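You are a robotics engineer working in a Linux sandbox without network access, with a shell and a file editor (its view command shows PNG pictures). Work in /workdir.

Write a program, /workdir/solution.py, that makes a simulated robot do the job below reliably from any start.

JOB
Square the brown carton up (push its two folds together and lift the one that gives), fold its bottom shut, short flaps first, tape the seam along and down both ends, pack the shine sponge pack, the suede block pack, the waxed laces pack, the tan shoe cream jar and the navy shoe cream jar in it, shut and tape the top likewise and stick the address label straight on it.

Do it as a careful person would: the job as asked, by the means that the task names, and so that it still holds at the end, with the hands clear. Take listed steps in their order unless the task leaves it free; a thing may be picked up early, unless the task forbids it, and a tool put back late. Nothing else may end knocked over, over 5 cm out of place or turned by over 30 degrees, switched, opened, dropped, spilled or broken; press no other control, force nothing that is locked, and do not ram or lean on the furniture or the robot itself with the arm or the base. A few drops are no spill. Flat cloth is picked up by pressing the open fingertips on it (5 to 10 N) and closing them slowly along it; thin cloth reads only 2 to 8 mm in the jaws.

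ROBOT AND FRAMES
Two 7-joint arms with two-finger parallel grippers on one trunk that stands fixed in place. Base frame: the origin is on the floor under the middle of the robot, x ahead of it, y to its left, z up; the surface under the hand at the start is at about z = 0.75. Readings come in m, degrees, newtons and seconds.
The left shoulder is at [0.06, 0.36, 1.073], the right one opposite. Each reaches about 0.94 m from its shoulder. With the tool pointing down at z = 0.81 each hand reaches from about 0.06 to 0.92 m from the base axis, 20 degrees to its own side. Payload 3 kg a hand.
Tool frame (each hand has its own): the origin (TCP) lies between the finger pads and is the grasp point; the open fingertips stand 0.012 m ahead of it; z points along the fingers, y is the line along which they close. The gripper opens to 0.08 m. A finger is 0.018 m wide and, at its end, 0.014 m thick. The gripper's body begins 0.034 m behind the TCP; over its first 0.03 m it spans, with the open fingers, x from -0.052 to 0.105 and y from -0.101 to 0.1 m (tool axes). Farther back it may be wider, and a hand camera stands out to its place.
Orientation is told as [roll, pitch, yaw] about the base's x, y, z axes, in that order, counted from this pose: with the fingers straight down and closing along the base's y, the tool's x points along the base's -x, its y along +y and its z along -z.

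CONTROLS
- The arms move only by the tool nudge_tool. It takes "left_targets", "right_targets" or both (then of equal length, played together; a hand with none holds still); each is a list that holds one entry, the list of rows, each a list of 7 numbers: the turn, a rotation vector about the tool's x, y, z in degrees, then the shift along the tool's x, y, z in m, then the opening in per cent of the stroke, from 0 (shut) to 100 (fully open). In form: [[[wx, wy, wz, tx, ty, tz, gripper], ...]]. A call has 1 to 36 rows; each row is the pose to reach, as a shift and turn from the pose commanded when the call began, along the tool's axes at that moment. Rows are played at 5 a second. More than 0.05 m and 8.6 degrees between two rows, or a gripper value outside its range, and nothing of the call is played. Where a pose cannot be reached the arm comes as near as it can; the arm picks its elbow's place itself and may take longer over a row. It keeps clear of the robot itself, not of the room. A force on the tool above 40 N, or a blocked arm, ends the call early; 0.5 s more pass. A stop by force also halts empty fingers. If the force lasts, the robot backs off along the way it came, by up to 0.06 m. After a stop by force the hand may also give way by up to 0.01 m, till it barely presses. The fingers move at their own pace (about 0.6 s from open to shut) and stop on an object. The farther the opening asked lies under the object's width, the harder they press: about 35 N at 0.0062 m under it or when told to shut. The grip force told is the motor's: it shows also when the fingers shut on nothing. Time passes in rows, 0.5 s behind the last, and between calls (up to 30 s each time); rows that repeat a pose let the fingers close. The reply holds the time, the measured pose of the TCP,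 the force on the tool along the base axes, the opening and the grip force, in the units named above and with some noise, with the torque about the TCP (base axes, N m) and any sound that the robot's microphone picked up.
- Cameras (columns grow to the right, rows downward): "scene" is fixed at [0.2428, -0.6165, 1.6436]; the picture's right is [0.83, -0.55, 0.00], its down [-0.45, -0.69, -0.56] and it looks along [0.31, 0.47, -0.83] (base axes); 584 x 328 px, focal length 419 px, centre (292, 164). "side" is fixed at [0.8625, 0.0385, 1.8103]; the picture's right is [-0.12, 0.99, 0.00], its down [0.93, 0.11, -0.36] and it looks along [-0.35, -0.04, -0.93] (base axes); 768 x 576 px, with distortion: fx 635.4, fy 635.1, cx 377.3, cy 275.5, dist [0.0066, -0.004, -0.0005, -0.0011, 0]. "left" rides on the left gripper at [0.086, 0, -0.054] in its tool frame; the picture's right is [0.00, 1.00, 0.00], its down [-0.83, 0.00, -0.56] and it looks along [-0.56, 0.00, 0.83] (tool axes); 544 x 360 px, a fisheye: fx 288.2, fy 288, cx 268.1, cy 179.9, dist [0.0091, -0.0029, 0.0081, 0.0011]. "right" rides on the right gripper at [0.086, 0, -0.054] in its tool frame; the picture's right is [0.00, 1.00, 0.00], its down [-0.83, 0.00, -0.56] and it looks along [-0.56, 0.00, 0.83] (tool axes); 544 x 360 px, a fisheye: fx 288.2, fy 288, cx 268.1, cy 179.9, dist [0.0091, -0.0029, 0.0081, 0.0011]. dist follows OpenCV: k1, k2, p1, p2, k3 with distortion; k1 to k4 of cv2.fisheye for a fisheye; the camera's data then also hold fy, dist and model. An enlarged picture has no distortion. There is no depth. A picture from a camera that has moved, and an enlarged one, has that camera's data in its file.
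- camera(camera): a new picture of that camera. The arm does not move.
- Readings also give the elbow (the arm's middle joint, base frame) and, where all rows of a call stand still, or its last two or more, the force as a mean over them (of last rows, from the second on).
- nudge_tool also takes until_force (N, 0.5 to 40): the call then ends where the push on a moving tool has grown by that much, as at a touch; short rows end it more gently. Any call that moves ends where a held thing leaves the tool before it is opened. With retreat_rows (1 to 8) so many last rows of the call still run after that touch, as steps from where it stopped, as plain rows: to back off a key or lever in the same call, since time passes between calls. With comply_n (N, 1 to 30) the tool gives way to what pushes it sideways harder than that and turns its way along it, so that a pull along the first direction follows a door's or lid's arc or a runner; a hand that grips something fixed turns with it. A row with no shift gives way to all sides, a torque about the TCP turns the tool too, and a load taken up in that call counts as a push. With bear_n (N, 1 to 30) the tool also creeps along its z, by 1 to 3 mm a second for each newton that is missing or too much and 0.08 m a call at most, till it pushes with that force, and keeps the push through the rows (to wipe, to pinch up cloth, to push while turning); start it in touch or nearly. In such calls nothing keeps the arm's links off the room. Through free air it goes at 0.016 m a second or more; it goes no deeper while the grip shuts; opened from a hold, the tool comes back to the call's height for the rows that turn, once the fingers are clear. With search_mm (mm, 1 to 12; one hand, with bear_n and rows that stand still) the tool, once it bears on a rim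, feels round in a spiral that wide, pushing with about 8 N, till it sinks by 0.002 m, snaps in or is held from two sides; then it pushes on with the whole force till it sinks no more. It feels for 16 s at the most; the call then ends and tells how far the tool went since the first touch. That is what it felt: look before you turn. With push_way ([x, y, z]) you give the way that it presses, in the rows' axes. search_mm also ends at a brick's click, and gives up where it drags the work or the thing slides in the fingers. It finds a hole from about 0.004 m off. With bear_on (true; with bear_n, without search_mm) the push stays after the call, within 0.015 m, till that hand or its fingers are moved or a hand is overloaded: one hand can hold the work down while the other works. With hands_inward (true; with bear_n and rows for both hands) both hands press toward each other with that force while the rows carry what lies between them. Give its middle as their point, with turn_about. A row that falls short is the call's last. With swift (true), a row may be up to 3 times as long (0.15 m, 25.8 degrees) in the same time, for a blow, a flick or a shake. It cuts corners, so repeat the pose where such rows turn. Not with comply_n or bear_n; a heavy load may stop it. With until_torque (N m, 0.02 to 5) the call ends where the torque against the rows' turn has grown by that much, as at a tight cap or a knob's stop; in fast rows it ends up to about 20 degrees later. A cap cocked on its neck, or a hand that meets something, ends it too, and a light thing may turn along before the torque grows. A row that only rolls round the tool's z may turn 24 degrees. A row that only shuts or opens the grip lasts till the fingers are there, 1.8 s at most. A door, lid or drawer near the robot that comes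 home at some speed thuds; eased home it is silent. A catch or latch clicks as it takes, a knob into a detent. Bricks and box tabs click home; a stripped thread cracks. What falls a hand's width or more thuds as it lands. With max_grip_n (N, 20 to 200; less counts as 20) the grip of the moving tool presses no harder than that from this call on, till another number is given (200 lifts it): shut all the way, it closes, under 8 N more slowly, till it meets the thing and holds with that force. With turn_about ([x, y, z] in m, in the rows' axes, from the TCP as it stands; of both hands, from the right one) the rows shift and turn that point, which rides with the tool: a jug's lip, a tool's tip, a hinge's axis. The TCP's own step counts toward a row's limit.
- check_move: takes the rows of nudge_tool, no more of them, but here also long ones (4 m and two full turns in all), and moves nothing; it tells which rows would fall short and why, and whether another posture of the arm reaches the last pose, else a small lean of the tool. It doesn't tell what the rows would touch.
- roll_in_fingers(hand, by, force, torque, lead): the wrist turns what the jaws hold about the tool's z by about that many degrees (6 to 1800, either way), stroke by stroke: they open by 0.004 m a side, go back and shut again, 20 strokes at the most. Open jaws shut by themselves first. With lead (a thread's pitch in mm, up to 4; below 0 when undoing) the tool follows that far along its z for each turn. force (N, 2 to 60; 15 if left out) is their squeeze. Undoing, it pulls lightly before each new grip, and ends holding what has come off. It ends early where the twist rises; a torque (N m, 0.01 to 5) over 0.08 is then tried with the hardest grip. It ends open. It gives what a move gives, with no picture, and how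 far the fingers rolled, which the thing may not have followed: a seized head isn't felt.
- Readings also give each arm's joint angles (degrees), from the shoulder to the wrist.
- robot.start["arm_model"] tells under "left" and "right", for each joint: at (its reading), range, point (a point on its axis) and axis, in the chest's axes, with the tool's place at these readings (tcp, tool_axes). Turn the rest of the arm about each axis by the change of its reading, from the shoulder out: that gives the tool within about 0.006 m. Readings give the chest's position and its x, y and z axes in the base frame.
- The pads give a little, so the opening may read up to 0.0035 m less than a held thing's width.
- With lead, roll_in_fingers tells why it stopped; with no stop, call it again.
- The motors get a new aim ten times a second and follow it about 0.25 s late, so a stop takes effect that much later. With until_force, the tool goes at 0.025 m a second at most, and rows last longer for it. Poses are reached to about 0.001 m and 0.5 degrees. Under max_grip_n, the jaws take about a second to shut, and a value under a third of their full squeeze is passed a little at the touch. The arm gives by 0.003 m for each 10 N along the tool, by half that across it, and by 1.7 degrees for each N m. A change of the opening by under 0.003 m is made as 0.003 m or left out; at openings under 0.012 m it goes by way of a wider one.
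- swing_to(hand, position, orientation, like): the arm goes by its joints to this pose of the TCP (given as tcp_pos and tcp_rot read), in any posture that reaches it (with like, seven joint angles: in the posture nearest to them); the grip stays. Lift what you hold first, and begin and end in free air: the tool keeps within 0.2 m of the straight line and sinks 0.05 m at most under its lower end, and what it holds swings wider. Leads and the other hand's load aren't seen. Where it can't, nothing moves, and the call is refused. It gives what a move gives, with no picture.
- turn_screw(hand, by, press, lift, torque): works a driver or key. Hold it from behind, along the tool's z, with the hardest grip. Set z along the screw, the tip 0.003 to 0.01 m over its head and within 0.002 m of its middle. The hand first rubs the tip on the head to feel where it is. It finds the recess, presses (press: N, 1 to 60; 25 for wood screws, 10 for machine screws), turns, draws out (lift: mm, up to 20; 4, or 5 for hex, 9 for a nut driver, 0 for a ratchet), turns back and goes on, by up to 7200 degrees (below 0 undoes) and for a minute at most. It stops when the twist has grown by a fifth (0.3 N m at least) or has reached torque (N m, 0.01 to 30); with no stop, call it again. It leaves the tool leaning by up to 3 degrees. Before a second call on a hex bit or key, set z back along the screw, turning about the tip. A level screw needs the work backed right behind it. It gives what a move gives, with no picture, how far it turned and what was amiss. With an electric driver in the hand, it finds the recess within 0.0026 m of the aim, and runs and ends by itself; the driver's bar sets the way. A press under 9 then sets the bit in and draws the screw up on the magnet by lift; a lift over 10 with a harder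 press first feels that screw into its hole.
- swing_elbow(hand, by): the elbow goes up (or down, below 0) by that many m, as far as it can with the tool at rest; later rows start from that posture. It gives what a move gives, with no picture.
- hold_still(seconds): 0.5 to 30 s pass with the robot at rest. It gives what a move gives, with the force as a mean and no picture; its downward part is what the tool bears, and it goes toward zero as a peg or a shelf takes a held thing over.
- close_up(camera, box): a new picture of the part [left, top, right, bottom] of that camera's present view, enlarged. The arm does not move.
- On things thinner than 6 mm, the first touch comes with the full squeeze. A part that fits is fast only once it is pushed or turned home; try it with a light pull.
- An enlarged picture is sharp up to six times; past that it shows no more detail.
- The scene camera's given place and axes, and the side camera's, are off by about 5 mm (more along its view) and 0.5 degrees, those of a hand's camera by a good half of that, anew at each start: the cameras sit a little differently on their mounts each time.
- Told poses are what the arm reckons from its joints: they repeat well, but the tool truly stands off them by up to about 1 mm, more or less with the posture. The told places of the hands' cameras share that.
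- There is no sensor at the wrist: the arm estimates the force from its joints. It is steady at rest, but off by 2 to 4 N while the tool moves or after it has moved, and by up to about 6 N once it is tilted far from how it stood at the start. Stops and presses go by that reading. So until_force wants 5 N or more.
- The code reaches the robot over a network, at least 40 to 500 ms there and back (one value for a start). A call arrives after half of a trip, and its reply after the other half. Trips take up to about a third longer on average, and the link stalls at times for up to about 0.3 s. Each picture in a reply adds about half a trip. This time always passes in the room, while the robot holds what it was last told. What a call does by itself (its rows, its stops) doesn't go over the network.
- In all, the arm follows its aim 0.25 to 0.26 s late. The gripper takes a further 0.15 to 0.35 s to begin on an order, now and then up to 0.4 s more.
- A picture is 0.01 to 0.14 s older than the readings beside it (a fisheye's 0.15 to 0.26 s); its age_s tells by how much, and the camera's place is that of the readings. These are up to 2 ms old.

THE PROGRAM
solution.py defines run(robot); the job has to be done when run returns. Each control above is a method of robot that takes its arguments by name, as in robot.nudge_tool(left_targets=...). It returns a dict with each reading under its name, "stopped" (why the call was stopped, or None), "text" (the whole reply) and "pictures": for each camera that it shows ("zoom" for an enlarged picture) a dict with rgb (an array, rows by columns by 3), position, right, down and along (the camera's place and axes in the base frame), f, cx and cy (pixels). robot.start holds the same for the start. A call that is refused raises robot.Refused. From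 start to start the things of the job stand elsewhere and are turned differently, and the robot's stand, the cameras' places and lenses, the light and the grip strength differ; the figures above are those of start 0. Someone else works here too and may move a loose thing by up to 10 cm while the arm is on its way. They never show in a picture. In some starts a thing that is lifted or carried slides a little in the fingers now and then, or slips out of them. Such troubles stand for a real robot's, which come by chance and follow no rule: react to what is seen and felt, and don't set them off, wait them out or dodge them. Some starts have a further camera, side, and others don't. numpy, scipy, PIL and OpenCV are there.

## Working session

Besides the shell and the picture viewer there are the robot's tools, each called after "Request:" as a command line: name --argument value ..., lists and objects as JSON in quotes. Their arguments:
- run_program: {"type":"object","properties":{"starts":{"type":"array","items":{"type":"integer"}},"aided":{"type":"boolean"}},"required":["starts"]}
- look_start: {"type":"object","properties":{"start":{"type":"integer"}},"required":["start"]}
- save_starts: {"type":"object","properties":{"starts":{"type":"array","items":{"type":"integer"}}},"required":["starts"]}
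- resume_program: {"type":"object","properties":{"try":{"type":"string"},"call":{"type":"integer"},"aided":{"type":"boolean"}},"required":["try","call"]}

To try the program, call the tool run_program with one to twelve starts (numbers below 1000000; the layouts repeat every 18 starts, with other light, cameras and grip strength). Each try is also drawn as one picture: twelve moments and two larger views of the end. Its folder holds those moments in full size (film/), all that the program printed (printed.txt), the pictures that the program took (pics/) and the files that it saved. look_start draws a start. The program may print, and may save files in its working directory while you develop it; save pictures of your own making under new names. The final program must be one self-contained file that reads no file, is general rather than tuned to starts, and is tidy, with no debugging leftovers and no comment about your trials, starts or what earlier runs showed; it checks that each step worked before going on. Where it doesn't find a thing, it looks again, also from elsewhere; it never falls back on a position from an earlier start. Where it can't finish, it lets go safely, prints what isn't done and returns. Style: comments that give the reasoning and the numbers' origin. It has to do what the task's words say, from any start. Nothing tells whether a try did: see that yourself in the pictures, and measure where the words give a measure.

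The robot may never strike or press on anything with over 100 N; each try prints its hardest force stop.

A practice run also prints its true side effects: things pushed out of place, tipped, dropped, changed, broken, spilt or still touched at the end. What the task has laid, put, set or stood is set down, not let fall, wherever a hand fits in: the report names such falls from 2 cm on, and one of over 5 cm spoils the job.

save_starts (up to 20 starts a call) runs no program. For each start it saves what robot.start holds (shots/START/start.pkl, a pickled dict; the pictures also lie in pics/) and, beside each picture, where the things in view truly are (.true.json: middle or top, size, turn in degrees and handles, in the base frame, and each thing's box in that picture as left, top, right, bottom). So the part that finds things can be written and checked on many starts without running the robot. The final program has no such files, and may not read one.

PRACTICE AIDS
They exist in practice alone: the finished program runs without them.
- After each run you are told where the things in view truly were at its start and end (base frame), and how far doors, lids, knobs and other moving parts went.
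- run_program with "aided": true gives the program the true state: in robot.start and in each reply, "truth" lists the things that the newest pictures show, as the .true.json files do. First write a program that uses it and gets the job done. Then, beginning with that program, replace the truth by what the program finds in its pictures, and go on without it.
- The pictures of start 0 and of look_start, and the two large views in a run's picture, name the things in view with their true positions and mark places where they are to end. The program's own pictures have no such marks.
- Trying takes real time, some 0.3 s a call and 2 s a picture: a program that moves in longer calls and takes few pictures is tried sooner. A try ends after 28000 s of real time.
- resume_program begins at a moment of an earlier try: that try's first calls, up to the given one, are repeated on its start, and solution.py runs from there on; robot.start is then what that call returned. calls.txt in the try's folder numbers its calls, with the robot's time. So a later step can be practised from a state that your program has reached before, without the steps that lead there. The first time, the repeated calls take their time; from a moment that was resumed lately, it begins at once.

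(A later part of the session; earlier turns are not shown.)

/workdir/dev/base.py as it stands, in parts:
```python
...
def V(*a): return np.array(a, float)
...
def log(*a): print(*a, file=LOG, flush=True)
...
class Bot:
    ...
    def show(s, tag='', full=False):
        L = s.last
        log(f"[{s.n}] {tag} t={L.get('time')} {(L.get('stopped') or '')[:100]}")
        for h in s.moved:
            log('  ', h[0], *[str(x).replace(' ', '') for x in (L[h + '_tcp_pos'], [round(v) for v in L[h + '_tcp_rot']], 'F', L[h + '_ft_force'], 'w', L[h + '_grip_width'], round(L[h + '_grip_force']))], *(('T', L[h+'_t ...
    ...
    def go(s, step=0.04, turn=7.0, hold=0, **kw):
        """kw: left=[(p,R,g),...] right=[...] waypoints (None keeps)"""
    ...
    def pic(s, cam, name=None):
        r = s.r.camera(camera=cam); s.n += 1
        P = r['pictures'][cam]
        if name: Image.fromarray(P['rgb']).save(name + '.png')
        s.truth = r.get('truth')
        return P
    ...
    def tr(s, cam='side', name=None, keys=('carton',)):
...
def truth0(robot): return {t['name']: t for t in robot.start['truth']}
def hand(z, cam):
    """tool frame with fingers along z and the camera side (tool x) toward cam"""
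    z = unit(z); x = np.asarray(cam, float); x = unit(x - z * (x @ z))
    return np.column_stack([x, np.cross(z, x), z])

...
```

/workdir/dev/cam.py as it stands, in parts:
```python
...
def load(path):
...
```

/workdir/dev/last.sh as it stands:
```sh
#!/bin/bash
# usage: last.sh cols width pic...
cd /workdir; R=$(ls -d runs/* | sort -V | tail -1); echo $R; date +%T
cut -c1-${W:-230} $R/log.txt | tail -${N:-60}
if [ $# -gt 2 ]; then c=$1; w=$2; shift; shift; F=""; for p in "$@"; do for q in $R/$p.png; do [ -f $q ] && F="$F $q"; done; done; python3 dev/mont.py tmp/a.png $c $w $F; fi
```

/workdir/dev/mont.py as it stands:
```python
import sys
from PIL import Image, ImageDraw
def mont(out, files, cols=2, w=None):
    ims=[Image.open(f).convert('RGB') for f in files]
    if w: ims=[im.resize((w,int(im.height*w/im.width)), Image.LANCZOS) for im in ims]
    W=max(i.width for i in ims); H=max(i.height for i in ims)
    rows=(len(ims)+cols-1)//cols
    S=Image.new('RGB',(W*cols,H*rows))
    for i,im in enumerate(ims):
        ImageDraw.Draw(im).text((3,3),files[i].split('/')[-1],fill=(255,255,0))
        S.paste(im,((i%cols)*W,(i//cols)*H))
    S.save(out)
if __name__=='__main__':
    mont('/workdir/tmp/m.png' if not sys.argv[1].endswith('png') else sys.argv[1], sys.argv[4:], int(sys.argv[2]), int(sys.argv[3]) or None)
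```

```bash
cd /workdir; cat dev/kin.py; cat dev/cam.py; cat dev/e7.py; cat dev/e6.py; cat dev/e5.py
```

```text
import numpy as np, pickle, math
from scipy.spatial.transform import Rotation as Rot
ST = pickle.load(open('/workdir/shots/0/start.pkl','rb'))
CH = np.array([0,0,1.073])
def skew(a): return np.array([[0,-a[2],a[1]],[a[2],0,-a[0]],[-a[1],a[0],0]])
class Arm:
    def __init__(s, h, model=None):
        m = (model or ST['arm_model'])[h]; s.h = h
        s.q0 = np.radians(m['at']); s.lim = np.radians(m['range'])
        s.pt = np.array(m['point']) + CH; s.ax = np.array(m['axis']); s.ax /= np.linalg.norm(s.ax, axis=1)[:, None]
        s.tcp = np.array(m['tcp']) + CH; s.R0 = Rot.from_matrix(np.array(m['tool_axes']).T).as_matrix()
        s.K = [skew(a) for a in s.ax]; s.K2 = [k @ k for k in s.K]
    def fk(s, q):
        R = np.eye(3); t = np.zeros(3); P = np.zeros((7, 3)); A = np.zeros((7, 3))
        for i in range(7):
            P[i] = R @ s.pt[i] + t; A[i] = R @ s.ax[i]
            d = q[i] - s.q0[i]; Ri = np.eye(3) + math.sin(d) * s.K[i] + (1 - math.cos(d)) * s.K2[i]
            t = t + R @ (s.pt[i] - Ri @ s.pt[i]); R = R @ Ri
        return R @ s.tcp + t, R @ s.R0, P, A
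    def ik(s, p, R, q, it=60, margin=0.03):
        q = np.array(q, float); lo, hi = s.lim[:, 0] + margin, s.lim[:, 1] - margin
        for _ in range(it):
            pp, RR, P, A = s.fk(q)
            M = R @ RR.T
            er = np.r_[p - pp, 0.3 * Rot.from_matrix(M).as_rotvec()]
            if np.linalg.norm(er) < 2e-4: break
            J = np.vstack([np.cross(A, pp - P).T, 0.3 * A.T])
            for _ in range(3):
                dq = J.T @ np.linalg.solve(J @ J.T + 2e-4 * np.eye(6), er)
                bad = ((q <= lo + 1e-9) & (dq < 0)) | ((q >= hi - 1e-9) & (dq > 0))
                if not bad.any(): break
                J[:, bad] = 0
            q = np.clip(q + dq * min(1, 0.3 / (np.abs(dq).max() + 1e-12)), lo, hi)
        return q, np.linalg.norm(er)
    def track(s, poses, q):
        out = []
        for p, R in poses:
            q, e = s.ik(p, R, q); out.append((q.copy(), e))
        return out
ARMS = {h: Arm(h) for h in ('left', 'right')}
def interp(a, b, n):
    rv = Rot.from_matrix(a[1].T @ b[1]).as_rotvec()
    return [(a[0] + (b[0] - a[0]) * k / n, a[1] @ Rot.from_rotvec(rv * k / n).as_matrix()) for k in range(1, n + 1)]
def follow(h, ways, q=None, verbose=True):
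    arm = ARMS[h]; q = arm.q0 if q is None else q
    cur = arm.fk(q)[:2]; res = []
    for w in ways:
        n = max(1, int(np.linalg.norm(w[0] - cur[0]) / 0.04), int(Rot.from_matrix(cur[1].T @ w[1]).magnitude() / 0.15))
        T = arm.track(interp(cur, w, n), q); q = T[-1][0]; cur = w
        P = arm.fk(q)[2]
        res.append((q, max(t[1] for t in T)))
        if verbose: print(h[0], np.round(w[0], 3), 'q', np.round(np.degrees(q)).astype(int), 'err %.3f/%.3f' % (T[-1][1], res[-1][1]), 'wrist', np.round(P[4], 2), 'elbow', np.round(P[3], 2))
    return res
import numpy as np, cv2
def project(P, X):
    X = np.asarray(X, float); d = X - P['position']
    a, b, c = d @ P['right'], d @ P['down'], d @ P['along']
    fy = P.get('fy', P['f']); k = P.get('dist')
    if P.get('model') == 'fisheye':
        r = np.hypot(a, b) + 1e-12; th = np.arctan2(r, c); t2 = th * th
        s = th * (1 + t2 * (k[0] + t2 * (k[1] + t2 * (k[2] + t2 * k[3])))) / r
        x, y = a * s, b * s
    else:
        c = np.maximum(c, 1e-6); x, y = a / c, b / c
        if k is not None:
            r2 = x * x + y * y; g = 1 + r2 * (k[0] + r2 * (k[1] + r2 * k[4]))
            x, y = x * g + 2 * k[2] * x * y + k[3] * (r2 + 2 * x * x), y * g + k[2] * (r2 + 2 * y * y) + 2 * k[3] * x * y
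    return np.stack([P['cx'] + P['f'] * x, P['cy'] + fy * y], -1)
def rays(P, uv):
    uv = np.asarray(uv, float); fy = P.get('fy', P['f']); k = P.get('dist')
    x = (uv[..., 0] - P['cx']) / P['f']; y = (uv[..., 1] - P['cy']) / fy
    if P.get('model') == 'fisheye':
        rd = np.hypot(x, y) + 1e-12; th = rd.copy()
        for _ in range(8):
            t2 = th * th; th = rd / (1 + t2 * (k[0] + t2 * (k[1] + t2 * (k[2] + t2 * k[3]))))
        a, b, c = x / rd * np.sin(th), y / rd * np.sin(th), np.cos(th)
    else:
        a, b = x, y
        if k is not None:
            for _ in range(6):
                r2 = a * a + b * b; g = 1 + r2 * (k[0] + r2 * (k[1] + r2 * k[4]))
                a, b = (x - 2 * k[2] * a * b - k[3] * (r2 + 2 * a * a)) / g, (y - k[2] * (r2 + 2 * b * b) - 2 * k[3] * a * b) / g
        c = np.ones_like(a)
    d = a[..., None] * P['right'] + b[..., None] * P['down'] + c[..., None] * P['along']
    return d / np.linalg.norm(d, axis=-1, keepdims=True)
def on_z(P, uv, z):
    d = rays(P, uv); return P['position'] + d * ((z - P['position'][2]) / d[..., 2])[..., None]
def ortho(P, z, x0, x1, y0, y1, res):
    xs = np.arange(x1, x0, -res); ys = np.arange(y1, y0, -res)
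    X = np.stack(list(np.meshgrid(xs, ys, indexing='ij')) + [np.full((len(xs), len(ys)), z)], -1)
    uv = project(P, X).astype(np.float32)
    return cv2.remap(P['rgb'], uv[..., 0], uv[..., 1], cv2.INTER_LINEAR)
def load(path):
    import json
    from PIL import Image
    P = json.load(open(path + '.json'))
    for k in ('position', 'right', 'down', 'along', 'dist'):
        if k in P: P[k] = np.array(P[k], float)
    P['rgb'] = np.array(Image.open(path + '.png').convert('RGB'))
    return P
def main(robot, b):
    e = V(0,1,0); f = V(1,0,0)
    piv = V(0.425, 0.063-0.12, 0.754)
    def wallpt(th, r):
        t = math.radians(th)
        return piv - e * (r * math.cos(t) + 0.004 * math.sin(t)) + Z * (r * math.sin(t) - 0.004 * math.cos(t))
    def pose(tip, tilt):
        R = rot(f, tilt) @ hand(-Z, e)
        return (tip - R @ V(0.009, 0, 0.012), R)
    tip0 = b.p['right'] + b.R['right'] @ V(0.009, 0, 0.012)
    log(tip0, wallpt(46, 0.17))
    tip1 = wallpt(46, 0.162)
    b.go(right=[pose(tip0 + (tip1 - tip0) * k, 45 * k) for k in np.linspace(0, 1, 10)[1:]]); b.show('tilt')
    b.tr('side')
    b.go(left=[(b.p['left'] + e * 0.006,), (b.p['left'] + e * 0.006 + Z * 0.04,), (b.p['left'] + e * 0.15 + Z * 0.2,)], step=0.01); b.show()
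    b.tr('side', 's0')
    for lo, hi in ((46, 65), (65, 90), (90, 120)):
        b.go(right=[pose(wallpt(t, 0.162 - 0.02 * (t - 46) / 74), 45) for t in np.linspace(lo, hi, 10)[1:]]); b.show(f'{hi}')
        b.tr('side', f'a{hi}')
    b.go(right=[pose(wallpt(t, 0.142), 45) for t in np.linspace(120, 60, 20)[1:]]); b.show('back')
    b.tr('side', 's2')
    b.tr('scene', 's3')
def main(robot, b):
    e = V(0,1,0)
    piv = V(0.425, 0.069-0.12, 0.754)
    def fold(th):
        t = math.radians(th)
        return piv - e * (0.17 * math.cos(t) + 0.008 * math.sin(t)) + Z * (0.17 * math.sin(t) - 0.004 * math.cos(t))
    off = b.p['right'] - fold(5.2) + e * 0.004
    for lo, hi in ((5.2, 15), (15, 30), (30, 45)):
        b.go(right=[(fold(t) + off - e * 0.006 * min(1, (t - 5) / 25),) for t in np.linspace(lo, hi, 8)[1:]]); b.show(f'{hi}')
        b.tr('side', keys=('carton',))
    b.tr('scene', 's1')
    b.go(right=[(b.p['right'] - e * 0.06,)], step=0.005); b.show()
    b.tr('side', 's2')
    b.go(left=[(b.p['left'] + e * 0.003,), (b.p['left'] + e * 0.003 + Z * 0.2,)], right=(b.p['right']+Z*0.1,)); b.show()
    b.tr('scene', 's3')
    robot.hold_still(seconds=10)
    b.tr('side', 's4')
def main(robot, b):
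    e = V(0,1,0)
    p = b.p['right'].copy()
    for d in (0.003, 0.006, 0.009):
        b.go(right=(p + e * d,), step=0.001); b.show(f'sq {d}')
    b.tr('side', keys=('wall',))
    for d in (0.003, 0.006, 0.010):
        b.go(right=(p + e * 0.009 + Z * d,), step=0.001); b.show(f'up {d}')
        b.tr('side', keys=('carton',))
    b.zoom('right', [170,200,370,360], 'z1')
    b.zoom('left', [170,200,370,360], 'z2')
```

```bash
cd /workdir; for r in 002_start0 003_start0 004_start0 005_start1; do echo $r; ls runs/$r | tr '\n' ' '; echo; done; cat dev/e1.py; cat dev/e2.py; python3 -c "
import pickle
s=pickle.load(open('shots/0/start.pkl','rb'))
print(s.keys()); print(s['arm_model']['right'])"
```

```text
002_start0
calls.txt film film.png gun_top.png gun_top_z.png gun_top_z2.png label_hand.png label_hand_z.png pics printed.txt sheet_hand.png sheet_hand_z.png solution.py z_gun.png z_gun2.png z_label.png z_label2.png z_sheet.png 
003_start0
calls.txt film film.png fold_l.png fold_l_z.png fold_r.png fold_r_z.png head_side.png head_side_z.png head_side_z2.png head_top.png head_top_z.png pics printed.txt sheet0.png sheet1.png sheet2.png sheet3.png sheet_hand.png solution.py z_label.png z_label2.png 
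004_start0
calls.txt film film.png h0.png h1.pkl h1.png h2.pkl h2.png h3.pkl h3.png h4.pkl h4.png pics printed.txt solution.py 
005_start1
calls.txt film film.png pics printed.txt s1.png s20.png s3.png s4.png s45.png solution.py 
def run(robot):
    b = Bot(robot)
    print(robot.start.get('truth'))
    b.zoom('scene', [340, 0, 584, 190], 'z_sheet')
    b.zoom('scene', [280, 160, 420, 270], 'z_gun')
    b.zoom('scene', [320, 230, 430, 320], 'z_label')
    b.zoom('side', [130, 215, 260, 420], 'z_gun2')
    b.zoom('side', [50, 215, 180, 330], 'z_label2')
    r = b.go(right=(V(0.58,-0.15,1.1), None)); print(r['text']); print(r.keys())
    b.look('right', (0.88,-0.2,0.88), (0.8,0,-0.6), 0.4); b.show()
    b.pic('right','sheet_hand')
    b.zoom('right', [100,20,444,280], 'sheet_hand_z')
    b.look('right', (0.6,-0.3,0.79), (0.0,0,-1), 0.27); b.show()
    b.pic('right','gun_top')
    b.zoom('right', [130,0,410,360], 'gun_top_z')
    b.zoom('right', [180,220,340,360], 'gun_top_z2')
    b.look('right', (0.52,-0.466,0.83), (0.5,0,-0.8), 0.22); b.show()
    b.pic('right','label_hand')
    b.zoom('right', [150,80,390,280], 'label_hand_z')
def run(robot):
    b = Bot(robot)
    b.go(right=(V(0.58,-0.15,1.1), None))
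    b.look('right', (0.90,-0.2,0.88), (0.8,0,-0.6), 0.36); b.show()
    b.pic('right','sheet_hand')
    for i,(x,y) in enumerate([(150,110),(260,110),(150,180),(260,180)]):
        b.zoom('right', [x,y,x+130,y+100], f'sheet{i}')
    b.look('right', (0.70,-0.32,0.79), (0.0,0,-1), 0.2); b.show()
    b.pic('right','head_top')
    b.zoom('right', [190,100,350,260], 'head_top_z')
    b.go(right=(V(0.65,-0.2,1.0), None))
    b.look('right', (0.70,-0.32,0.79), (0.0,-0.8,-0.6), 0.22, right=(1,0,0)); b.show()
    b.pic('right','head_side')
    b.zoom('right', [190,100,350,260], 'head_side_z')
    b.zoom('right', [50,0,400,300], 'head_side_z2')
    b.go(right=(V(0.6,-0.2,1.05), DOWN))
    b.look('right', (0.5,-0.242,0.76), (0.8,0,-0.6), 0.25); b.show()
    b.pic('right','fold_r')
    b.zoom('right', [200,60,340,200], 'fold_r_z')
    b.look('left', (0.5,0.168,0.76), (0.8,0,-0.6), 0.25); b.show()
    b.pic('left','fold_l')
    b.zoom('left', [200,60,340,200], 'fold_l_z')
    b.zoom('scene', [345, 235, 400, 275], 'z_label')
    b.zoom('scene', [300, 250, 380, 310], 'z_label2')
dict_keys(['stopped', 'text', 'time', 'left_tcp_pos', 'left_tcp_rot', 'left_ft_force', 'left_torque', 'left_grip_width', 'left_grip_force', 'left_joint angles', 'left_elbow', 'right_tcp_pos', 'right_tcp_rot', 'right_ft_force', 'right_torque', 'right_grip_width', 'right_grip_force', 'right_joint angles', 'right_elbow', 'chest position', 'chest axes', 'pictures', 'arm_model'])
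{'at': [23.76, 2.48, 4.19, 114.1, -0.12, 63.47, 28.0], 'range': [[-164.0, 164.0], [-99.0, 99.0], [-164.0, 164.0], [6.0, 174.0], [-164.0, 164.0], [-33.0, 179.0], [-209.0, 119.0]], 'point': [[0.06, -0.36, 0.0], [0.06, -0.36, 0.0], [0.0725, -0.3545, 0.3157], [0.1453, -0.3159, 0.3122], [0.4811, -0.1373, 0.2142], [0.4811, -0.1373, 0.2142], [0.5587, -0.096, 0.1071]], 'axis': [[0.0, 0.0, 1.0], [-0.4029, 0.9152, 0.0], [0.0395, 0.0174, 0.9991], [-0.4686, 0.8834, 0.0032], [0.7894, 0.4204, -0.4473], [-0.4695, 0.8829, 0.0013], [-0.0013, 0.0008, -1.0]], 'slides': [False, False, False, False, False, False, False], 'tcp': [0.5586, -0.0959, 0.0071], 'tool_axes': [[-1.0, 0.0, 0.0013], [0.0, 1.0, 0.0008], [-0.0013, 0.0008, -1.0]]}
```

```bash
cd /workdir; python3 dev/mont.py tmp/a.png 2 760 runs/002_start0/gun_top_z.png runs/003_start0/head_top_z.png runs/003_start0/head_side_z.png runs/003_start0/head_side_z2.png; python3 dev/mont.py tmp/b.png 2 640 runs/003_start0/sheet0.png runs/003_start0/sheet1.png runs/003_start0/sheet2.png runs/003_start0/sheet3.png
```

```text
(no output)
```

View /workdir/tmp/a.png

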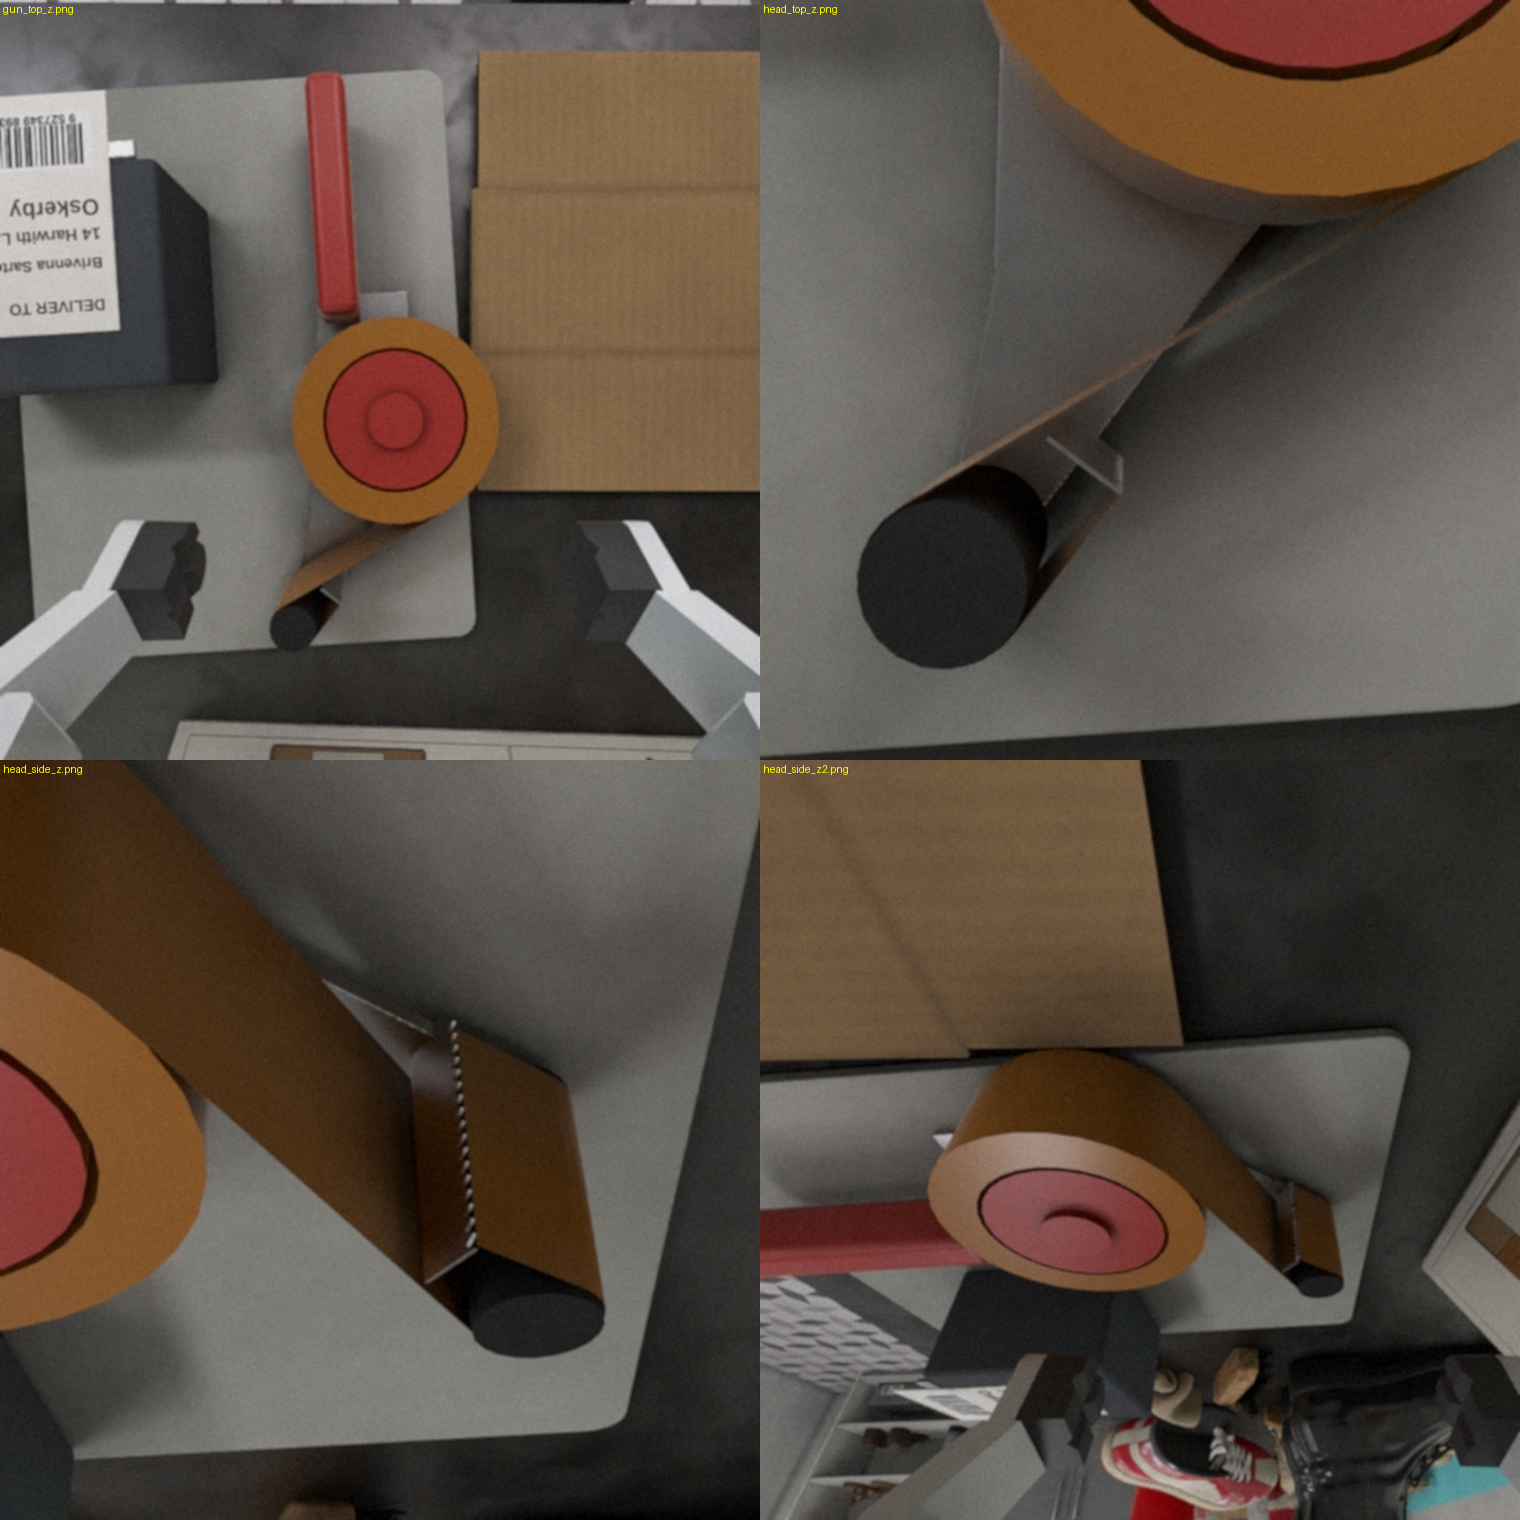

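View /workdir/tmp/b.png

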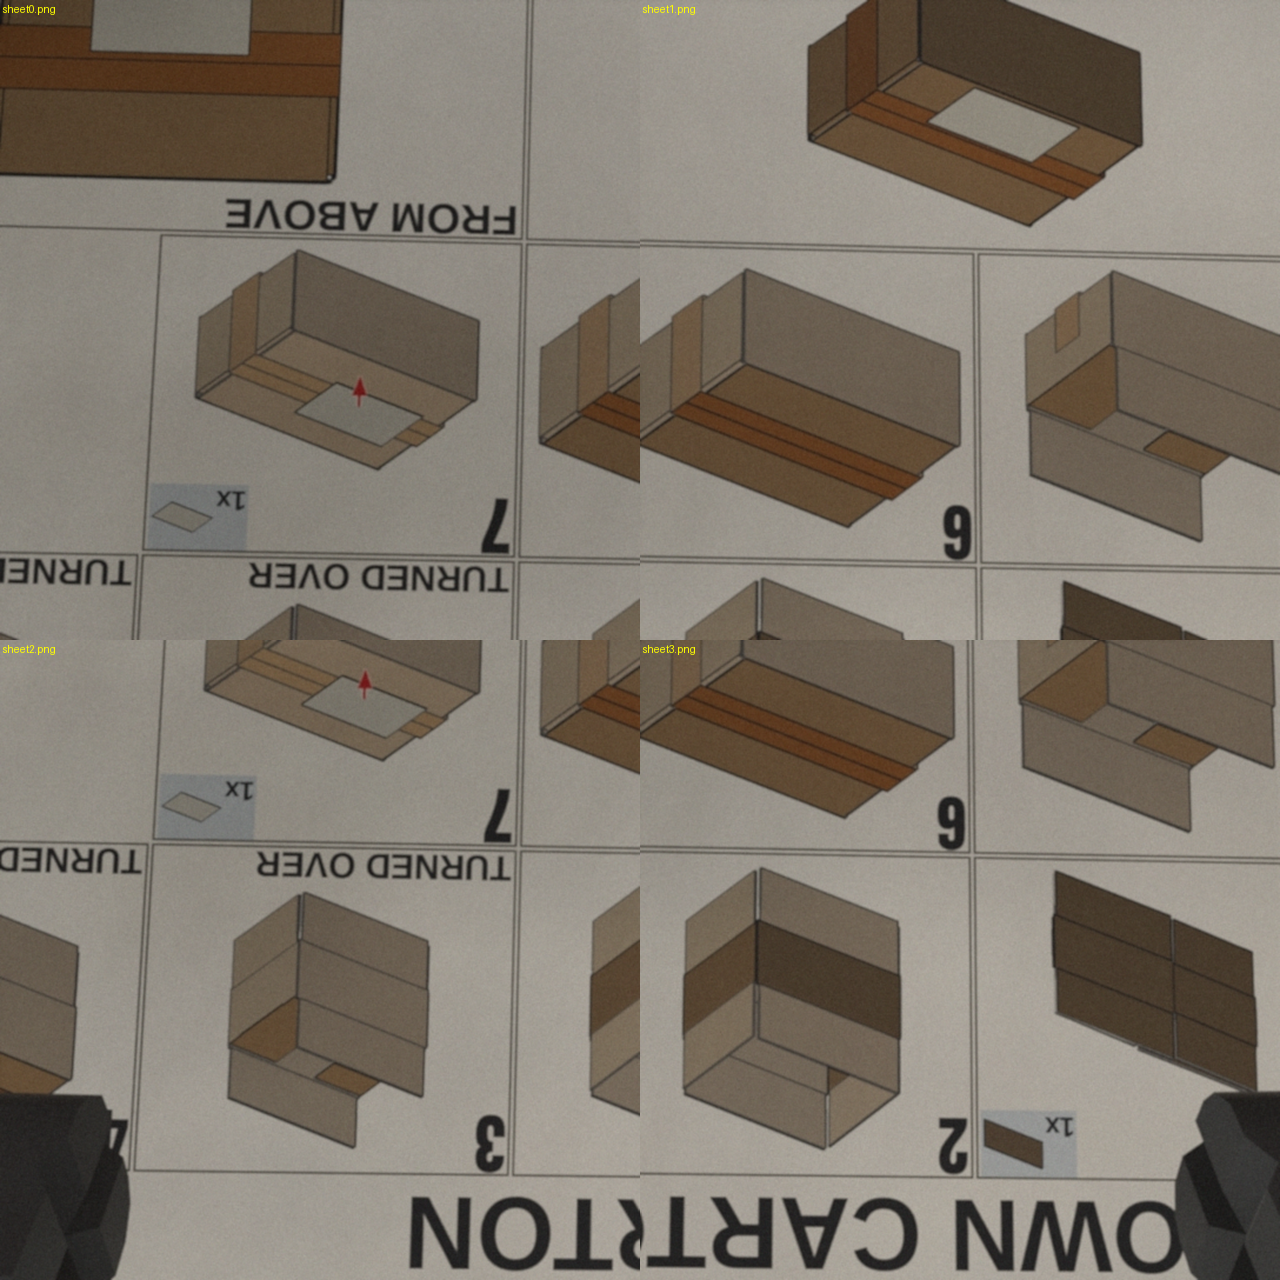

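```bash
cd /workdir; cat > tmp/t2.py <<'E'
import json, glob, numpy as np
def T(n):
    out={}
    for f in glob.glob(f'shots/{n}/pics/*.true.json'):
        t=json.load(open(f)); t=t if isinstance(t,list) else t.get('things',t)
        for x in t: out[x['name']]=x
    return out
if __name__=='__main__':
  for n in range(18):
    t=T(n); g=t['red tape gun']; a=np.radians(g['yaw']); f=np.array([np.cos(a),np.sin(a)]); e=np.array([-f[1],f[0]])
    H=np.array(g['handles'][0][:2]); rel=lambda p:np.round([(np.array(p[:2])-H)@f,(np.array(p[:2])-H)@e],3)
    l=t['address label']; c=t['brown carton']; o=t['order board']
    print(n,'gun',g['centre'][:2],g['yaw'],'H',rel(g['centre']),'lab',rel(l['centre']),l['yaw']+90-g['yaw'],'| C',c['centre'][:2],c['yaw']+90,rel(c['centre']),'| O',o['centre'][:2],o['yaw']+90)
E
python3 tmp/t2.py
```

```text
0 gun [0.585, -0.304] 4.0 H [0.093 0.018] lab [ 0.019 -0.14 ] 0.0 | C [0.531, 0.048] 0.0 [0.064 0.372] | O [0.496, 0.324] -4.0
1 gun [0.672, -0.427] 0.0 H [0.094 0.017] lab [ 0.019 -0.14 ] 0.0 | C [0.641, -0.054] 2.0 [0.063 0.39 ] | O [0.592, 0.249] -1.0
2 gun [0.737, -0.25] -1.0 H [0.093 0.018] lab [ 0.018 -0.14 ] 0.0 | C [0.626, 0.102] 0.0 [-0.024  0.368] | O [0.648, 0.371] 1.0Traceback (most recent call last):
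  File "/workdir/tmp/t2.py", line 12, in <module>
    l=t['address label']; c=t['brown carton']; o=t['order board']
                                                 ~^^^^^^^^^^^^^^^
KeyError: 'order board'
```

```bash
cd /workdir; sed -i "s/o=t\['order board'\]/o=t.get('order board',dict(centre=[0,0],yaw=-90))/" tmp/t2.py; python3 tmp/t2.py
cat > dev/e10.py <<'E'
def main(robot, b):
    T = truth0(robot); g = T['red tape gun']; a = math.radians(g['yaw'])
    f = V(math.cos(a), math.sin(a), 0); e = np.cross(Z, f)
    H = V(*g['handles'][0]); roller = H + f * 0.233 - e * 0.031
    P = H + f * 0.045 + Z * 0.003
    t = math.radians(20)
    R = hand(f * math.sin(t) - Z * math.cos(t), -f)
    b.go(right=[(P - R[:, 2] * 0.12, R, 55)]); b.show('above', True)
    b.pic('right', 'r0')
    b.go(right=(P,), step=0.01); b.show('down')
    b.go(right=(P, R, 0), hold=4); b.show('shut', True)
    b.tr('side', 's0', keys=('gun', 'tape', 'label'))
    b.go(right=(P + Z * 0.05,), step=0.01, hold=3); b.show('lift', True)
    b.tr('side', 's1', keys=('gun', 'tape', 'label'))
    b.tr('scene', 'c1', keys=('gun', 'tape', 'label'))
    b.go(right=(P + Z * 0.25,)); b.show('lift', True)
    log(b.last['text'])
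    b.tr('scene', 'c2', keys=('gun', 'tape', 'label'))
    log([t for t in b.truth if 'gun' in t['name'] or 'tape' in t['name']])
E
cat dev/base.py dev/e10.py > solution.py
```

```text
0 gun [0.585, -0.304] 4.0 H [0.093 0.018] lab [ 0.019 -0.14 ] 0.0 | C [0.531, 0.048] 0.0 [0.064 0.372] | O [0.496, 0.324] -4.0
1 gun [0.672, -0.427] 0.0 H [0.094 0.017] lab [ 0.019 -0.14 ] 0.0 | C [0.641, -0.054] 2.0 [0.063 0.39 ] | O [0.592, 0.249] -1.0
2 gun [0.737, -0.25] -1.0 H [0.093 0.018] lab [ 0.018 -0.14 ] 0.0 | C [0.626, 0.102] 0.0 [-0.024  0.368] | O [0.648, 0.371] 1.0
3 gun [0.663, -0.32] 0.0 H [0.093 0.017] lab [ 0.02 -0.14] 0.0 | C [0.628, 0.055] 0.0 [0.058 0.392] | O [0, 0] 0Traceback (most recent call last):
  File "/workdir/tmp/t2.py", line 10, in <module>
    t=T(n); g=t['red tape gun']; a=np.radians(g['yaw']); f=np.array([np.cos(a),np.sin(a)]); e=np.array([-f[1],f[0]])
              ~^^^^^^^^^^^^^^^^
KeyError: 'red tape gun'
```

Request:
run_program --starts '[0]' --aided true

```text
start 0: the program ran to its end; ended at 8 s after 5 calls; force stops 1, the hardest at 40 N; side effects: none; picture: runs/014_start0/film.png
truly, at the start (base frame, m): brown carton middle [0.531, 0.048, 0.752], turned -90.0 degrees; shine sponge pack middle [0.551, 0.28, 0.777], turned -97.0 degrees; brown carton inside top [0.487, 0.048, 0.838], turned -90.0 degrees; suede block pack middle [0.553, 0.385, 0.772], turned -1.0 degrees; waxed laces pack middle [0.443, 0.245, 0.77], turned -4.0 degrees; tan shoe cream jar middle [0.434, 0.404, 0.779], turned -94.0 degrees; navy shoe cream jar middle [0.428, 0.324, 0.779], turned -94.0 degrees; address label middle [0.522, -0.466, 0.834], turned -86.0 degrees; order board middle [0.496, 0.324, 0.754], turned -94.0 degrees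; brown carton back wall middle [0.532, -0.122, 0.762], turned to 178.0 degrees (shut 90.0, open 0.0); brown carton back top flap middle [0.626, -0.121, 0.762], turned to 0.0 degrees (shut 90.0, open 0.0); brown carton back bottom flap middle [0.438, -0.122, 0.762], turned to 0.0 degrees (shut 90.0, open 0.0); red tape gun middle [0.585, -0.304, 0.788], turned 4.0 degrees; brown carton front top flap middle [0.625, 0.049, 0.752], turned to 0.0 degrees (shut 90.0, open 0.0); brown carton left bottom flap middle [0.441, 0.083, 0.759], turned to 0.0 degrees (shut 90.0, open 0.0); brown carton left wall middle [0.531, 0.083, 0.759], turned to 2.0 degrees (shut 90.0, open 0.0)
truly, at the end (base frame, m): brown carton middle [0.531, 0.048, 0.752], turned -90.0 degrees; shine sponge pack middle [0.551, 0.28, 0.777], turned -97.0 degrees; brown carton inside top [0.487, 0.048, 0.838], turned -90.0 degrees; suede block pack middle [0.553, 0.385, 0.772], turned -1.0 degrees; waxed laces pack middle [0.443, 0.245, 0.77], turned -4.0 degrees; tan shoe cream jar middle [0.434, 0.404, 0.779], turned -94.0 degrees; navy shoe cream jar middle [0.428, 0.324, 0.779], turned -94.0 degrees; address label middle [0.522, -0.466, 0.834], turned -86.0 degrees; red tape gun middle [0.586, -0.311, 0.788], turned 7.0 degrees; tape gun board middle [0.592, -0.389, 0.754], turned -86.0 degrees; label feeder middle [0.548, -0.464, 0.796], turned -86.0 degrees; brown carton right wall middle [0.532, -0.157, 0.755], turned to 2.0 degrees (shut 90.0, open 0.0); brown carton right top flap middle [0.622, -0.157, 0.755], turned to -0.0 degrees (shut 90.0, open 0.0); brown carton right bottom flap middle [0.442, -0.157, 0.755], turned to -0.0 degrees (shut 90.0, open 0.0); brown carton back wall middle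 [0.532, -0.122, 0.762], turned to 178.0 degrees (shut 90.0, open 0.0); brown carton back top flap middle [0.626, -0.121, 0.762], turned to 0.0 degrees (shut 90.0, open 0.0)
truly, parts that move: brown carton back wall turns from 90 (shut) to 0 (open) degrees: 178 at the start, 178 to 178 on the way, 178 at the end; brown carton back top flap turns from 90 (shut) to 0 (open) degrees: 0 at the start, 0 to 0 on the way, 0 at the end; brown carton back bottom flap turns from 90 (shut) to 0 (open) degrees: 0 at the start, 0 to 0 on the way, 0 at the end; brown carton front top flap turns from 90 (shut) to 0 (open) degrees: 0 at the start, 0 to 0 on the way, 0 at the end; brown carton left bottom flap turns from 90 (shut) to 0 (open) degrees: 0 at the start, 0 to 0 on the way, 0 at the end; brown carton left wall turns from 90 (shut) to 0 (open) degrees: 2 at the start, 2 to 2 on the way, 2 at the end; brown carton right wall turns from 90 (shut) to 0 (open) degrees: 2 at the start, 2 to 2 on the way, 2 at the end; brown carton right bottom flap turns from 90 (shut) to 0 (open) degrees: -0 at the start, -0 to -0 on the way, -0 at the end
ABORT stopped in row 12 (right hand): the force on the tool passed its limit at 40 N (the readings are from after the stop); the commanded pose is now the measured one
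```

```bash
cd /workdir; W=600 dev/last.sh 2 700 r0 s1 c1 c2
```

```text
runs/014_start0
07:26:37
[1] above t=2.5 
   r [0.4966,-0.328,0.9037] [0,-20,4] F [2.1,0.3,2.1] w 0.044 0 T [-0.13, 0.35, 0.0] q [13, -3, -10, 162, -5, 2, 4]
[3] STOP t=6.7 stopped in row 12 (right hand): the force on the tool passed its limit at 40 N (the readings are fro
   r [0.5368,-0.3349,0.8021] [-4,-20,2] F [1.4,-0.9,2.4] w 0.044 0
ABORT stopped in row 12 (right hand): the force on the tool passed its limit at 40 N (the readings are from after the stop); the commanded pose is now the measured one
[4] truth: C@[0.531, 0.048, 0.752] yaw-90.0 tilt0; right wall=2.0; right bot=-0.0; back wall=178.0; back top=0.0; back bot=0.0
[5] truth: C@[0.531, 0.048, 0.752] yaw-90.0 tilt0; right wall=2.0; right bot=-0.0; back wall=178.0; back top=0.0; back bot=0.0
```

View /workdir/tmp/a.png

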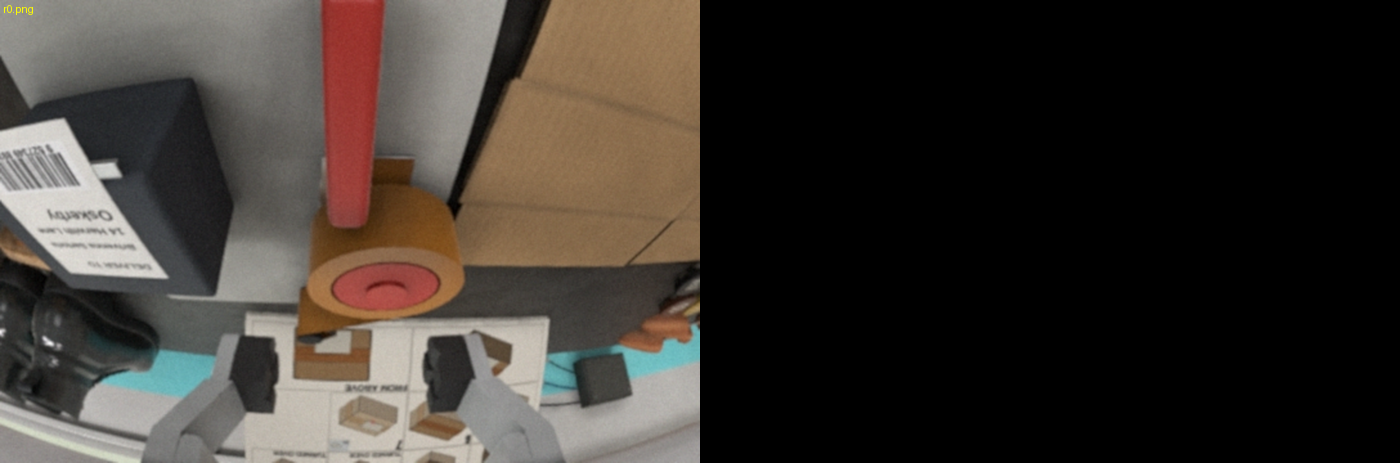

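```bash
cd /workdir; tail -4 runs/013_start0/calls.txt | cut -c1-150
cat > dev/e10.py <<'E'
def main(robot, b):
    K = ('gun', 'tape', 'label')
    a = math.radians(4)
    f = V(math.cos(a), math.sin(a), 0); e = np.cross(Z, f)
    H = V(0.493, -0.328, 0.788)
    P = H + f * 0.042
    t = math.radians(15)
    R = hand(f * math.sin(t) - Z * math.cos(t), -f)
    b.go(left=[(b.p['left'] + V(0, 0.01, 0),), (b.p['left'] + V(0, 0.04, 0.25),)], right=(b.p['right'] + Z * 0.05,))
    b.go(right=[(P + Z * 0.12, R, 55)]); b.show('above', True)
    b.go(right=(P + Z * 0.02,), step=0.02); b.show('down')
    b.go(right=(P + Z * 0.02, R, 0), hold=3); b.show('shut')
    P = P + e * 0.028
    b.go(right=(P + Z * 0.02,), step=0.007); b.show('slid')
    b.go(right=[(P + Z * 0.02, R, 40)] * 4 + [(P + Z * 0.001,)], step=0.005); b.show('deep')
    b.tr('side', 's0', keys=K)
    b.go(right=(P + Z * 0.001, R, 0), hold=4); b.show('shut', True)
    b.go(right=(P + Z * 0.05,), step=0.01, hold=3); b.show('lift', True)
    b.tr('side', 's1', keys=K)
    b.tr('scene', 'c1', keys=K)
    b.go(right=(P + Z * 0.25,), hold=3); b.show('lift', True)
    log(b.last['text'])
    b.tr('scene', 'c2', keys=K)
    log([t for t in b.truth if 'gun' in t['name'] or 'tape' in t['name']])
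E
cat dev/base.py dev/e10.py > solution.py
```

```text
37 99.2 s nudge_tool
38 99.6 s camera
39 120.8 s hold_still
40 121.1 s camera
```

Request:
resume_program --try "runs/013_start0" --call 37 --aided true

```text
start 0: the program ran to its end; ended at 125 s after 13 calls; force stops 0; side effects: gun is still touched; picture: runs/015_start0/film.png
truly, at the start (base frame, m): brown carton middle [0.531, 0.048, 0.752], turned -90.0 degrees; shine sponge pack middle [0.551, 0.28, 0.777], turned -97.0 degrees; brown carton inside top [0.487, 0.048, 0.838], turned -90.0 degrees; suede block pack middle [0.553, 0.385, 0.772], turned -1.0 degrees; waxed laces pack middle [0.443, 0.245, 0.77], turned -4.0 degrees; tan shoe cream jar middle [0.434, 0.404, 0.779], turned -94.0 degrees; navy shoe cream jar middle [0.428, 0.324, 0.779], turned -94.0 degrees; address label middle [0.522, -0.466, 0.834], turned -86.0 degrees; order board middle [0.496, 0.324, 0.754], turned -94.0 degrees; brown carton back wall middle [0.532, -0.122, 0.762], turned to 178.0 degrees (shut 90.0, open 0.0); brown carton back top flap middle [0.626, -0.121, 0.762], turned to 0.0 degrees (shut 90.0, open 0.0); brown carton back bottom flap middle [0.438, -0.122, 0.762], turned to 0.0 degrees (shut 90.0, open 0.0); red tape gun middle [0.585, -0.304, 0.788], turned 4.0 degrees; brown carton front top flap middle [0.625, 0.049, 0.752], turned to 0.0 degrees (shut 90.0, open 0.0); brown carton left bottom flap middle [0.441, 0.083, 0.759], turned to 0.0 degrees (shut 90.0, open 0.0); brown carton left wall middle [0.531, 0.083, 0.759], turned to 2.0 degrees (shut 90.0, open 0.0)
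truly, at the end (base frame, m): brown carton middle [0.364, -0.007, 0.752], turned -77.0 degrees; shine sponge pack middle [0.551, 0.28, 0.777], turned -97.0 degrees; brown carton inside top [0.321, -0.017, 0.838], turned -77.0 degrees; suede block pack middle [0.553, 0.385, 0.772], turned -1.0 degrees; waxed laces pack middle [0.443, 0.245, 0.77], turned -4.0 degrees; tan shoe cream jar middle [0.434, 0.404, 0.779], turned -94.0 degrees; navy shoe cream jar middle [0.428, 0.324, 0.779], turned -94.0 degrees; address label middle [0.522, -0.466, 0.834], turned -86.0 degrees; red tape gun middle [0.583, -0.277, 1.037], turned 4.0 degrees; brown carton left top flap middle [0.443, 0.053, 0.786], turned to 0.1 degrees (shut 90.0, open 0.0); brown carton left wall middle [0.355, 0.033, 0.786], turned to 21.3 degrees (shut 90.0, open 0.0); brown carton back top flap middle [0.49, -0.141, 0.817], turned to 0.7 degrees (shut 90.0, open 0.0); brown carton right top flap middle [0.495, -0.182, 0.783], turned to 0.1 degrees (shut 90.0, open 0.0); brown carton back wall middle [0.399, -0.162, 0.817], turned to 158.7 degrees (shut 90.0, open 0.0); label feeder middle [0.548, -0.464, 0.796], turned -86.0 degrees; brown carton front top flap middle [0.456, 0.013, 0.752], turned to 0.0 degrees (shut 90.0, open 0.0)
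truly, parts that move: brown carton back wall turns from 90 (shut) to 0 (open) degrees: 178 at the start, 68.3 to 178 on the way, 158.7 at the end; brown carton back top flap turns from 90 (shut) to 0 (open) degrees: 0 at the start, 0 to 0.7 on the way, 0.7 at the end; brown carton back bottom flap turns from 90 (shut) to 0 (open) degrees: 0 at the start, 0 to 0 on the way, 0 at the end; brown carton front top flap turns from 90 (shut) to 0 (open) degrees: 0 at the start, 0 to 0 on the way, 0 at the end; brown carton left bottom flap turns from 90 (shut) to 0 (open) degrees: 0 at the start, 0 to 0 on the way, 0 at the end; brown carton left wall turns from 90 (shut) to 0 (open) degrees: 2 at the start, 2 to 111.7 on the way, 21.3 at the end; brown carton right wall turns from 90 (shut) to 0 (open) degrees: 108.4 at the start, 21.3 to 111.7 on the way, 21.3 at the end; brown carton right bottom flap turns from 90 (shut) to 0 (open) degrees: -0 at the start, -0 to -0 on the way, -0 at the end
```

```bash
cd /workdir; W=600 dev/last.sh 2 700 s0 s1 c1 c2
```

```text
runs/015_start0
07:29:51
[2] above t=106.6 
   r [0.5359,-0.3244,0.9076] [0,-15,4] F [1.9,0.6,0.8] w 0.044 0 T [-0.12, 0.26, 0.01] q [24, 1, -19, 151, 1, 13, -1]
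[3] down t=108.4 
   r [0.5352,-0.3243,0.8078] [0,-15,4] F [2.5,-1.0,2.8] w 0.044 0
[4] shut t=110.4 
   r [0.5347,-0.3247,0.8076] [0,-15,4] F [2.2,-0.9,2.6] w 0.0218 35
[5] slid t=112.0 
   r [0.5334,-0.2975,0.8076] [0,-15,4] F [2.4,-1.4,-0.1] w 0.0218 35
[6] deep t=114.8 
   r [0.5332,-0.2964,0.7883] [0,-15,4] F [1.2,-1.2,2.5] w 0.0318 0
[7] truth: address label@[0.522, -0.466, 0.834] yaw-86.0 tilt0; red tape gun@[0.583, -0.276, 0.788] yaw4.0 tilt0; tape gun board@[0.592, -0.389, 0.754] yaw-86.0 tilt0; label feeder@[0.548, -0.464, 0.796] yaw-86.0 tilt0
[8] shut t=117.7 
   r [0.5328,-0.2971,0.7888] [0,-15,4] F [1.8,-1.1,1.9] w 0.0218 35 T [-0.13, 0.28, -0.08] q [13, 23, 0, 147, 24, -5, -15]
[9] lift t=120.1 
   r [0.5331,-0.2967,0.8367] [0,-15,4] F [1.4,1.1,-1.2] w 0.0218 35 T [-0.32, 0.44, -0.05] q [26, 14, -13, 149, 25, 2, -15]
[10] truth: address label@[0.522, -0.466, 0.834] yaw-86.0 tilt0; red tape gun@[0.583, -0.276, 0.836] yaw4.0 tilt0; tape gun board@[0.592, -0.389, 0.754] yaw-86.0 tilt0; label feeder@[0.548, -0.464, 0.796] yaw-86.0 tilt0
[11] truth: address label@[0.522, -0.466, 0.834] yaw-86.0 tilt0; red tape gun@[0.583, -0.276, 0.836] yaw4.0 tilt0; tape gun board@[0.592, -0.389, 0.754] yaw-86.0 tilt0; label feeder@[0.548, -0.464, 0.796] yaw-86.0 tilt0
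[12] lift t=124.0 
   r [0.5336,-0.2974,1.0374] [0,-15,4] F [1.1,0.7,-2.6] w 0.0218 34 T [-0.34, 0.5, -0.24] q [38, -18, -30, 146, -17, 36, 16]
time: 124.0
left_tcp_pos: [0.4252, 0.1446, 1.0199]
left_tcp_rot: [0.2, -20.3, -90.1]
left_ft_force: [-1.5, 0.9, 1.4]
left_mean force: [-1.32, 0.87, 1.31]
left_torque: [-0.19, -0.14, -0.13]
left_grip_width: 0.048
left_grip_force: 0.1
left_joint angles: [-107.9, 31.1, 132.2, 152.9, -7.2, 39.6, -58.1]
left_elbow: [0.0831, 0.489, 1.372]
right_tcp_pos: [0.5336, -0.2974, 1.0374]
right_tcp_rot: [0.1, -14.9, 4.1]
right_ft_force: [1.1, 0.7, -2.6]
right_mean force: [0.64, 0.77, -1.97]
right_torque: [-0.34, 0.5, -0.24]
right_grip_width: 0.0218
right_grip_force: 34.4
right_joint angles: [37.7, -18.2, -30.3, 145.6, -16.7, 36.4, 15.7]
right_elbow: [0.061, -0.412, 1.3949]
right joints allow a turn about the tool's z of: [110.0, -250.0]
chest position: [0.0001, 0.0001, 1.0729]
chest axes: [[1.0, 0.0, -0.0001], [0.0, 1.0, 0.0], [0.0001, 0.0, 1.0]]
[13] truth: address label@[0.522, -0.466, 0.834] yaw-86.0 tilt0; red tape gun@[0.583, -0.277, 1.037] yaw4.0 tilt0; label feeder@[0.548, -0.464, 0.796] yaw-86.0 tilt0
[{'name': 'red tape gun', 'centre': [0.583, -0.277, 1.037], 'size': [0.307, 0.125, 0.058], 'yaw': 4.0, 'tilt': 0, 'foot_top_z': [1.008, 1.066], 'handles': [[0.491, -0.301, 1.037]]}]
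```

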